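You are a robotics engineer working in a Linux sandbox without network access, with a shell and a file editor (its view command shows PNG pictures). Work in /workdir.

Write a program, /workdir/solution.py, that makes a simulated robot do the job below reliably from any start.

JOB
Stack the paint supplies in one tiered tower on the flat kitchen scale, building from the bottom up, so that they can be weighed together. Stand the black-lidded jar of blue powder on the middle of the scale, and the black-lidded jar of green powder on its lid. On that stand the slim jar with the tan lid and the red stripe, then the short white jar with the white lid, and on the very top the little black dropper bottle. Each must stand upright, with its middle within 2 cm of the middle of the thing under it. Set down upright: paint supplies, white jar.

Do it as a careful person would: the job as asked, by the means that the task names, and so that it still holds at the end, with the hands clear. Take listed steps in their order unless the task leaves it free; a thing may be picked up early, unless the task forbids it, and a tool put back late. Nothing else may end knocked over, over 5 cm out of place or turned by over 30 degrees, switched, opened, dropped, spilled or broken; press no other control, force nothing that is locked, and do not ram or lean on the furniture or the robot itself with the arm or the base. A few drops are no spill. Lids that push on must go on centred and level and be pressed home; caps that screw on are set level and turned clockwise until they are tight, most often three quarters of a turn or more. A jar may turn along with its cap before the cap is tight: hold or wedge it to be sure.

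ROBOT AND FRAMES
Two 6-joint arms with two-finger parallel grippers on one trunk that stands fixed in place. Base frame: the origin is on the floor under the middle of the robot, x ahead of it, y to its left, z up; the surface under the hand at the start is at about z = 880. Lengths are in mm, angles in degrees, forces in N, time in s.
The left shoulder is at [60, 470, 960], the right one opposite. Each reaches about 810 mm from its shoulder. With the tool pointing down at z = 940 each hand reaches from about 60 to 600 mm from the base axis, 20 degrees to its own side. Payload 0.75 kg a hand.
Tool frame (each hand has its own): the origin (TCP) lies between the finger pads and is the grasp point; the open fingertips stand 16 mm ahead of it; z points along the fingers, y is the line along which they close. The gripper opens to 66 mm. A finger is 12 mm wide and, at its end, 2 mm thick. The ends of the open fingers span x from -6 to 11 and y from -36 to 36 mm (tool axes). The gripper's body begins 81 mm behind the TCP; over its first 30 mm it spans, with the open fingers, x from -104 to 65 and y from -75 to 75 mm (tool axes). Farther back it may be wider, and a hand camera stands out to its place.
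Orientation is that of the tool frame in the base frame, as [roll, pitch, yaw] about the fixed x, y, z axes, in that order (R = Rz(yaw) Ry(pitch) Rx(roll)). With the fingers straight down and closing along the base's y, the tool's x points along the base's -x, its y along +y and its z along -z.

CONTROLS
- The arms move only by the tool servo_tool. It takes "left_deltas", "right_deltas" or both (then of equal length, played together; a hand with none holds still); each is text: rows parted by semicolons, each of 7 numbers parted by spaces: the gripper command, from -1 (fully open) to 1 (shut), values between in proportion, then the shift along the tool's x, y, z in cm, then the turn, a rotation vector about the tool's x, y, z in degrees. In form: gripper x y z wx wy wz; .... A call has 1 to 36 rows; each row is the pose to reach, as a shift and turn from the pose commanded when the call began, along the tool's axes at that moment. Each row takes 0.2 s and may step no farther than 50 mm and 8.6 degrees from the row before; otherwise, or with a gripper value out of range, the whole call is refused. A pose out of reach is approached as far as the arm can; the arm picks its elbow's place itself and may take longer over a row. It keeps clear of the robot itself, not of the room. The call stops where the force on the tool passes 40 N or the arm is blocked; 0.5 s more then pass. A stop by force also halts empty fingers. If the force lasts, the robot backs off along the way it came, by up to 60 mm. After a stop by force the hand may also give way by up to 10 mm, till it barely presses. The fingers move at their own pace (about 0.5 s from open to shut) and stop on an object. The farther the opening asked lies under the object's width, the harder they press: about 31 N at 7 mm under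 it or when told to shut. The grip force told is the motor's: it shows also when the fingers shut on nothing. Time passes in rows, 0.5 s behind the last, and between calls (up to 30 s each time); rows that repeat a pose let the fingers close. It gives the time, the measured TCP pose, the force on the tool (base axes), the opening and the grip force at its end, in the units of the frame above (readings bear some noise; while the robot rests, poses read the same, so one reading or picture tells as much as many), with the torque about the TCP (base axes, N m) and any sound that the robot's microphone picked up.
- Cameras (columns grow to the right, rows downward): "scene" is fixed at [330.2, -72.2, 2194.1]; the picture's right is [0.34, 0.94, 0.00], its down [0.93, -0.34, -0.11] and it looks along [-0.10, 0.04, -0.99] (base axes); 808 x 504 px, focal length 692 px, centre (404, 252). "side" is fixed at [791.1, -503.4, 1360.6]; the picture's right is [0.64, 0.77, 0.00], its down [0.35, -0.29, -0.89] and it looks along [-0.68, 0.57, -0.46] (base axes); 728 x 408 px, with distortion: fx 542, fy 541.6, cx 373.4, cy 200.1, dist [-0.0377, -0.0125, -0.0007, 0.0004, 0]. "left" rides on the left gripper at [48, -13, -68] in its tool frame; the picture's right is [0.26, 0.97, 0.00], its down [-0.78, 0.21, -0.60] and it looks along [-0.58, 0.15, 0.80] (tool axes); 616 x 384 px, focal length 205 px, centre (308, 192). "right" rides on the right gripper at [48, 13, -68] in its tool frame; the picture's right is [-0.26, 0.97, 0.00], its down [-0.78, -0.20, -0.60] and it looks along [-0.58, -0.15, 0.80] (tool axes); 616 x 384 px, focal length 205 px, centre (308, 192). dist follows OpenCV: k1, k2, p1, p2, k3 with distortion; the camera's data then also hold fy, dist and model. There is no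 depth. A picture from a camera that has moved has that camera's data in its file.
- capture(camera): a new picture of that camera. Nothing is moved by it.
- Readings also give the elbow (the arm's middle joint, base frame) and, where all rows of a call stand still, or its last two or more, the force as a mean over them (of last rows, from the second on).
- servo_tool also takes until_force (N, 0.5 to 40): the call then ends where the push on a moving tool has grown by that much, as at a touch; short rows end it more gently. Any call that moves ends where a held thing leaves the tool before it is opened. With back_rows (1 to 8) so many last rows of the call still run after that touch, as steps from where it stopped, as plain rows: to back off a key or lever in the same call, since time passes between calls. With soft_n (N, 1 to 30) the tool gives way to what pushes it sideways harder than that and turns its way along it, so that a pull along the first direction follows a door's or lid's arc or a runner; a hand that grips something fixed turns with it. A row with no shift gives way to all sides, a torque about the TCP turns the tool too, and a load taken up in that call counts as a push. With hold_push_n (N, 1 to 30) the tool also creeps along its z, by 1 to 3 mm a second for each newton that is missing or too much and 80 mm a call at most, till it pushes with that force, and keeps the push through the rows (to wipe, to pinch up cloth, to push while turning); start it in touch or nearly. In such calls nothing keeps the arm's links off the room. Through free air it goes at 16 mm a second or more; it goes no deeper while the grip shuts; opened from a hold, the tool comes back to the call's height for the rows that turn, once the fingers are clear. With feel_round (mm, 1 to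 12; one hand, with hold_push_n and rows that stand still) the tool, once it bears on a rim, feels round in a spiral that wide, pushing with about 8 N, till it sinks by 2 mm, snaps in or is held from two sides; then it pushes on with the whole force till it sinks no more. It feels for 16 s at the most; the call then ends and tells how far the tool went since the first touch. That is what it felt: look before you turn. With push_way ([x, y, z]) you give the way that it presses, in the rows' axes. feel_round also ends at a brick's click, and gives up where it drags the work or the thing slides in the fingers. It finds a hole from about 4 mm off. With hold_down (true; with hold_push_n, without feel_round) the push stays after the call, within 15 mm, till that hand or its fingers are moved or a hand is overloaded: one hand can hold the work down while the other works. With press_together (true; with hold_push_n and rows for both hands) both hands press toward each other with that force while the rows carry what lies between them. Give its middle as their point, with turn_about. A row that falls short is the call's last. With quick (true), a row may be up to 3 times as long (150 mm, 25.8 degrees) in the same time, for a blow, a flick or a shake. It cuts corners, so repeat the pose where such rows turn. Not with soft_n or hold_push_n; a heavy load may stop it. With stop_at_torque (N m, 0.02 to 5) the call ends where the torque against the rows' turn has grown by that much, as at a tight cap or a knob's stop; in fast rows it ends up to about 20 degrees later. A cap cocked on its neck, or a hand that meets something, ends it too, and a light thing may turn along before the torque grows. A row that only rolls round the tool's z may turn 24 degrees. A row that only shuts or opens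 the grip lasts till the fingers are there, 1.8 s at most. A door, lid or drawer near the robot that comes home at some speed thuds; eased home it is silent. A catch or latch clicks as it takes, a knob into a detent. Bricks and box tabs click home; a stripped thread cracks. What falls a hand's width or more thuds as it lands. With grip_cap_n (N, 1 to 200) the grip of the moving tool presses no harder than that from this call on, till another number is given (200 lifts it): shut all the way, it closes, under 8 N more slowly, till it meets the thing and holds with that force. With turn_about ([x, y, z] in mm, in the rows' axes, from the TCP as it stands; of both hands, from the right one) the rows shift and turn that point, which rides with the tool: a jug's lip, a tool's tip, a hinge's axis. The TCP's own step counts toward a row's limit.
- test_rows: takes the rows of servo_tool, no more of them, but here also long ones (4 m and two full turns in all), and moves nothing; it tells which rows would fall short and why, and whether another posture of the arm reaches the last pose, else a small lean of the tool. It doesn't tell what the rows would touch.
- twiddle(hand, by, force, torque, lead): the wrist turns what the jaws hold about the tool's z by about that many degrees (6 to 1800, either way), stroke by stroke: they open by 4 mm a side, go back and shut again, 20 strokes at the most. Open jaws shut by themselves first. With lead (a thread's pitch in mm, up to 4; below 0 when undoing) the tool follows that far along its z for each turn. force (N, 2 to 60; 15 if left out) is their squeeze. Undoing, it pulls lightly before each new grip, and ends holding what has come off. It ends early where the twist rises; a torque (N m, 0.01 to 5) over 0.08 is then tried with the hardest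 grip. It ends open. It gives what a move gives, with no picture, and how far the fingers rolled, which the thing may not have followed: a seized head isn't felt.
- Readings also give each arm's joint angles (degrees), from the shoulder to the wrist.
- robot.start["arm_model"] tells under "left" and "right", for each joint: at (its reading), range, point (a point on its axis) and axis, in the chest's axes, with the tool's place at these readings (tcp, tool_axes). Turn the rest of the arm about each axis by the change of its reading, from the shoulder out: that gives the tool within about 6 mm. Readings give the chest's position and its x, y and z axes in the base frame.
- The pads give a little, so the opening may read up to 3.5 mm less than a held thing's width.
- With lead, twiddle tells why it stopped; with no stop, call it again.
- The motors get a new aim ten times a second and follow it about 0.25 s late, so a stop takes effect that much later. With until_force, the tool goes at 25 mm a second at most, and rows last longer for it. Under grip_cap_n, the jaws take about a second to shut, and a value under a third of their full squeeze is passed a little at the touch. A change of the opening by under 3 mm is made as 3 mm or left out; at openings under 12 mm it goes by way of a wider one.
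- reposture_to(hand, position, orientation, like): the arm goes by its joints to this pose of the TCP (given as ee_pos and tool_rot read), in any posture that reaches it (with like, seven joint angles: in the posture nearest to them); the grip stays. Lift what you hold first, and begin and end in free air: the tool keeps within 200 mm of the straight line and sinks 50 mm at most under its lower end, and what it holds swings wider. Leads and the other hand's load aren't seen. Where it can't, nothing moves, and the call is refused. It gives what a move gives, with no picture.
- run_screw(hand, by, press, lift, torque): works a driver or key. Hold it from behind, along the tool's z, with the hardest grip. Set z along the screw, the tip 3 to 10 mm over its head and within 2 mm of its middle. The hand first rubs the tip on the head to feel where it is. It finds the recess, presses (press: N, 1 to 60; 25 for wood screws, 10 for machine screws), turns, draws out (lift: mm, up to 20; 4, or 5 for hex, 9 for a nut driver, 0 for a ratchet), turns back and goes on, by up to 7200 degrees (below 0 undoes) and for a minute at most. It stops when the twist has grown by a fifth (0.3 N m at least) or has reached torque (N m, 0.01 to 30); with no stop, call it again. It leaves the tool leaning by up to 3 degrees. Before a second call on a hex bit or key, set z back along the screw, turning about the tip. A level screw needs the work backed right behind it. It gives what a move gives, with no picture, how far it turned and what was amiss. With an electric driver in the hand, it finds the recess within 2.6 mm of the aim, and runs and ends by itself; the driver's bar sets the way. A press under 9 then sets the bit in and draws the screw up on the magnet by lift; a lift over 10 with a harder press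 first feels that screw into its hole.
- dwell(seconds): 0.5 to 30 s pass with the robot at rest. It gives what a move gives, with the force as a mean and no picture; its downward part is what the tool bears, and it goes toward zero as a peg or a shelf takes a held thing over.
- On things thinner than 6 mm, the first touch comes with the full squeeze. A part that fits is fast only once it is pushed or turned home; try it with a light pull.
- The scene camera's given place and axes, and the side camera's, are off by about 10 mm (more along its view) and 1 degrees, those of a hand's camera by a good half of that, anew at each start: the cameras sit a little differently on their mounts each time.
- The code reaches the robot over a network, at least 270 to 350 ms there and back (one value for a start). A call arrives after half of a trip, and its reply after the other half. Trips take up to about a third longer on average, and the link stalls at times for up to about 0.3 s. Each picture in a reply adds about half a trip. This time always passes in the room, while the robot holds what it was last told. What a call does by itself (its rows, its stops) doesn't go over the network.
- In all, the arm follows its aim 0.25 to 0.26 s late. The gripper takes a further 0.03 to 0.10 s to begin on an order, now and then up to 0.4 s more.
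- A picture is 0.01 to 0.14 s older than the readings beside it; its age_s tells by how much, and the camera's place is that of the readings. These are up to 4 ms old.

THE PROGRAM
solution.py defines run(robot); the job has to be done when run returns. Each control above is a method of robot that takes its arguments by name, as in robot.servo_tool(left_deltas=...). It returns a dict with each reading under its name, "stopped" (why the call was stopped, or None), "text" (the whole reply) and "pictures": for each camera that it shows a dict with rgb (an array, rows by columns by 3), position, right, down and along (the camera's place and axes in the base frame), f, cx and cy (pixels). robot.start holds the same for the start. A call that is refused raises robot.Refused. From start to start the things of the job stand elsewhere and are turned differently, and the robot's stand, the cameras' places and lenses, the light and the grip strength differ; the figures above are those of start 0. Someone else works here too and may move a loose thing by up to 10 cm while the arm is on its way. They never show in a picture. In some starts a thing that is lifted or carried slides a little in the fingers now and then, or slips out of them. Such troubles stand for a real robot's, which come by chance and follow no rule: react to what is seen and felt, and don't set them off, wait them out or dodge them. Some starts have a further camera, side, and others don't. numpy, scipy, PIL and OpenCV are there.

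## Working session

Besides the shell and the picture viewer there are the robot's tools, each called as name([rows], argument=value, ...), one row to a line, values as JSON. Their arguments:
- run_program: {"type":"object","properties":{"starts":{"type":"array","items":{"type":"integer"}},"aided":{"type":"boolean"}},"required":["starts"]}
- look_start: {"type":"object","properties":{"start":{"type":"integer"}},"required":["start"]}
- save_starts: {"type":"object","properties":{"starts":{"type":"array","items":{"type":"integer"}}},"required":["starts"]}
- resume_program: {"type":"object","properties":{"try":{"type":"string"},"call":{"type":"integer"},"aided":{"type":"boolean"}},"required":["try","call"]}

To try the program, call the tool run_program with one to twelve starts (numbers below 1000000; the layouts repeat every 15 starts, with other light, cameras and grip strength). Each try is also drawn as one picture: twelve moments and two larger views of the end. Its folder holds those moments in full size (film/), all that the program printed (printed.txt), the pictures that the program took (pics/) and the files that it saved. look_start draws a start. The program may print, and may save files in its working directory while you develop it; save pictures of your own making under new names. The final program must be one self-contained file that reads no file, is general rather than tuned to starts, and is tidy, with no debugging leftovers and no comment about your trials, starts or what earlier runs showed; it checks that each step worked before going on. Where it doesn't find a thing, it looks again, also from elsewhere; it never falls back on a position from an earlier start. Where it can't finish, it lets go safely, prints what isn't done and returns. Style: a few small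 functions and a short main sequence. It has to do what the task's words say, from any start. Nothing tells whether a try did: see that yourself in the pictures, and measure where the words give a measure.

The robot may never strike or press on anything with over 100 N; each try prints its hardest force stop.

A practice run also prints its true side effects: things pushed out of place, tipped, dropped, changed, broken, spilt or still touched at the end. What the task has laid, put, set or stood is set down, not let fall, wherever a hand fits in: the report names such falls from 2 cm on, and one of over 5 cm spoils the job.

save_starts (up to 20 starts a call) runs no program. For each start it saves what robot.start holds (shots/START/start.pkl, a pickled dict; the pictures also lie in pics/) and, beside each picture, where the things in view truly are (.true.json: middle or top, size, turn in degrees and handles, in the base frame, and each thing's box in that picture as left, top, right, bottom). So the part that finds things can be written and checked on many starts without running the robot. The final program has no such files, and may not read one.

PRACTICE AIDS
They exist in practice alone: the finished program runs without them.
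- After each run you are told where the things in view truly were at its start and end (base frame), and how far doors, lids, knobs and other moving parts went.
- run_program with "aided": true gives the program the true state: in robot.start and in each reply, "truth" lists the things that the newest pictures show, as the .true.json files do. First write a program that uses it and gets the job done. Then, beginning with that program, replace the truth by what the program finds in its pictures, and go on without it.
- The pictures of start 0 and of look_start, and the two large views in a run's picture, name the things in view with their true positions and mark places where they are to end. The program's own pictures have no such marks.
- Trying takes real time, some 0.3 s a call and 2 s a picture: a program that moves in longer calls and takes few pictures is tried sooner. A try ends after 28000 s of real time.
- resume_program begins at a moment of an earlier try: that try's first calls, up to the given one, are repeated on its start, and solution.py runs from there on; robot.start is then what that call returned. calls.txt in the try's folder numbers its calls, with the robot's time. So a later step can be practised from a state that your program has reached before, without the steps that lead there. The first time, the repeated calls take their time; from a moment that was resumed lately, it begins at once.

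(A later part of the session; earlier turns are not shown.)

View /workdir/dev/m1.png

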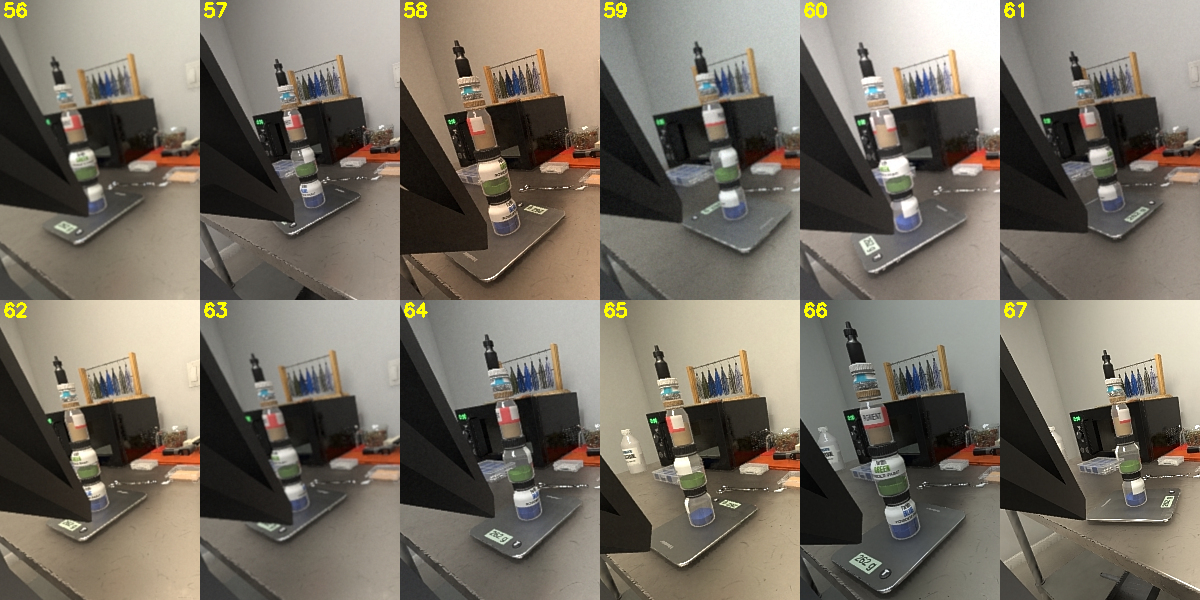

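```bash
cd /workdir && python - <<'E'
import cv2,numpy as np
t=[]
for k in ('067','070','077','090'):
    im=cv2.imread(f'runs/028_start64/pics/{k}_right.png'); cv2.putText(im,k,(3,20),0,.7,(0,255,255),2); t.append(im)
cv2.imwrite('dev/m2.png',np.vstack([np.hstack(t[:2]),np.hstack(t[2:])]))
E
ls -a /workdir
```

```text
.
..
dev
pics
runs
shots
solution.py
start0
```

View /workdir/dev/m2.png

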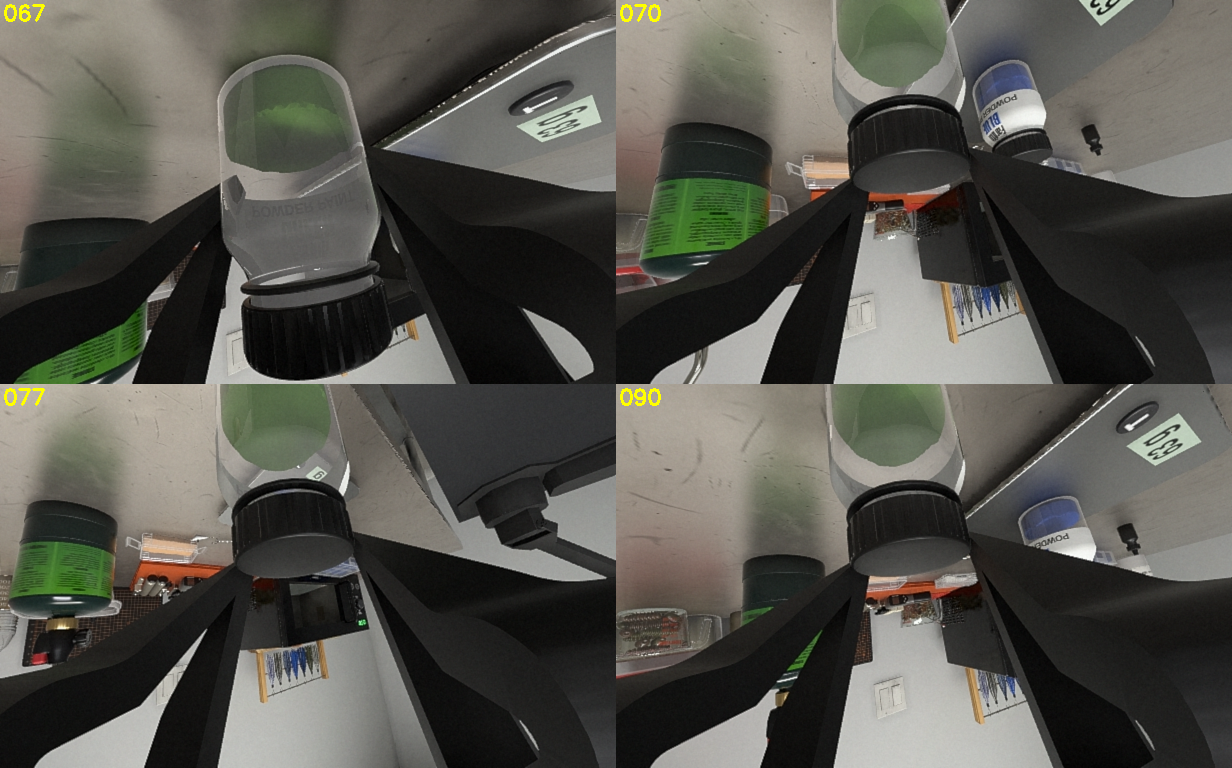

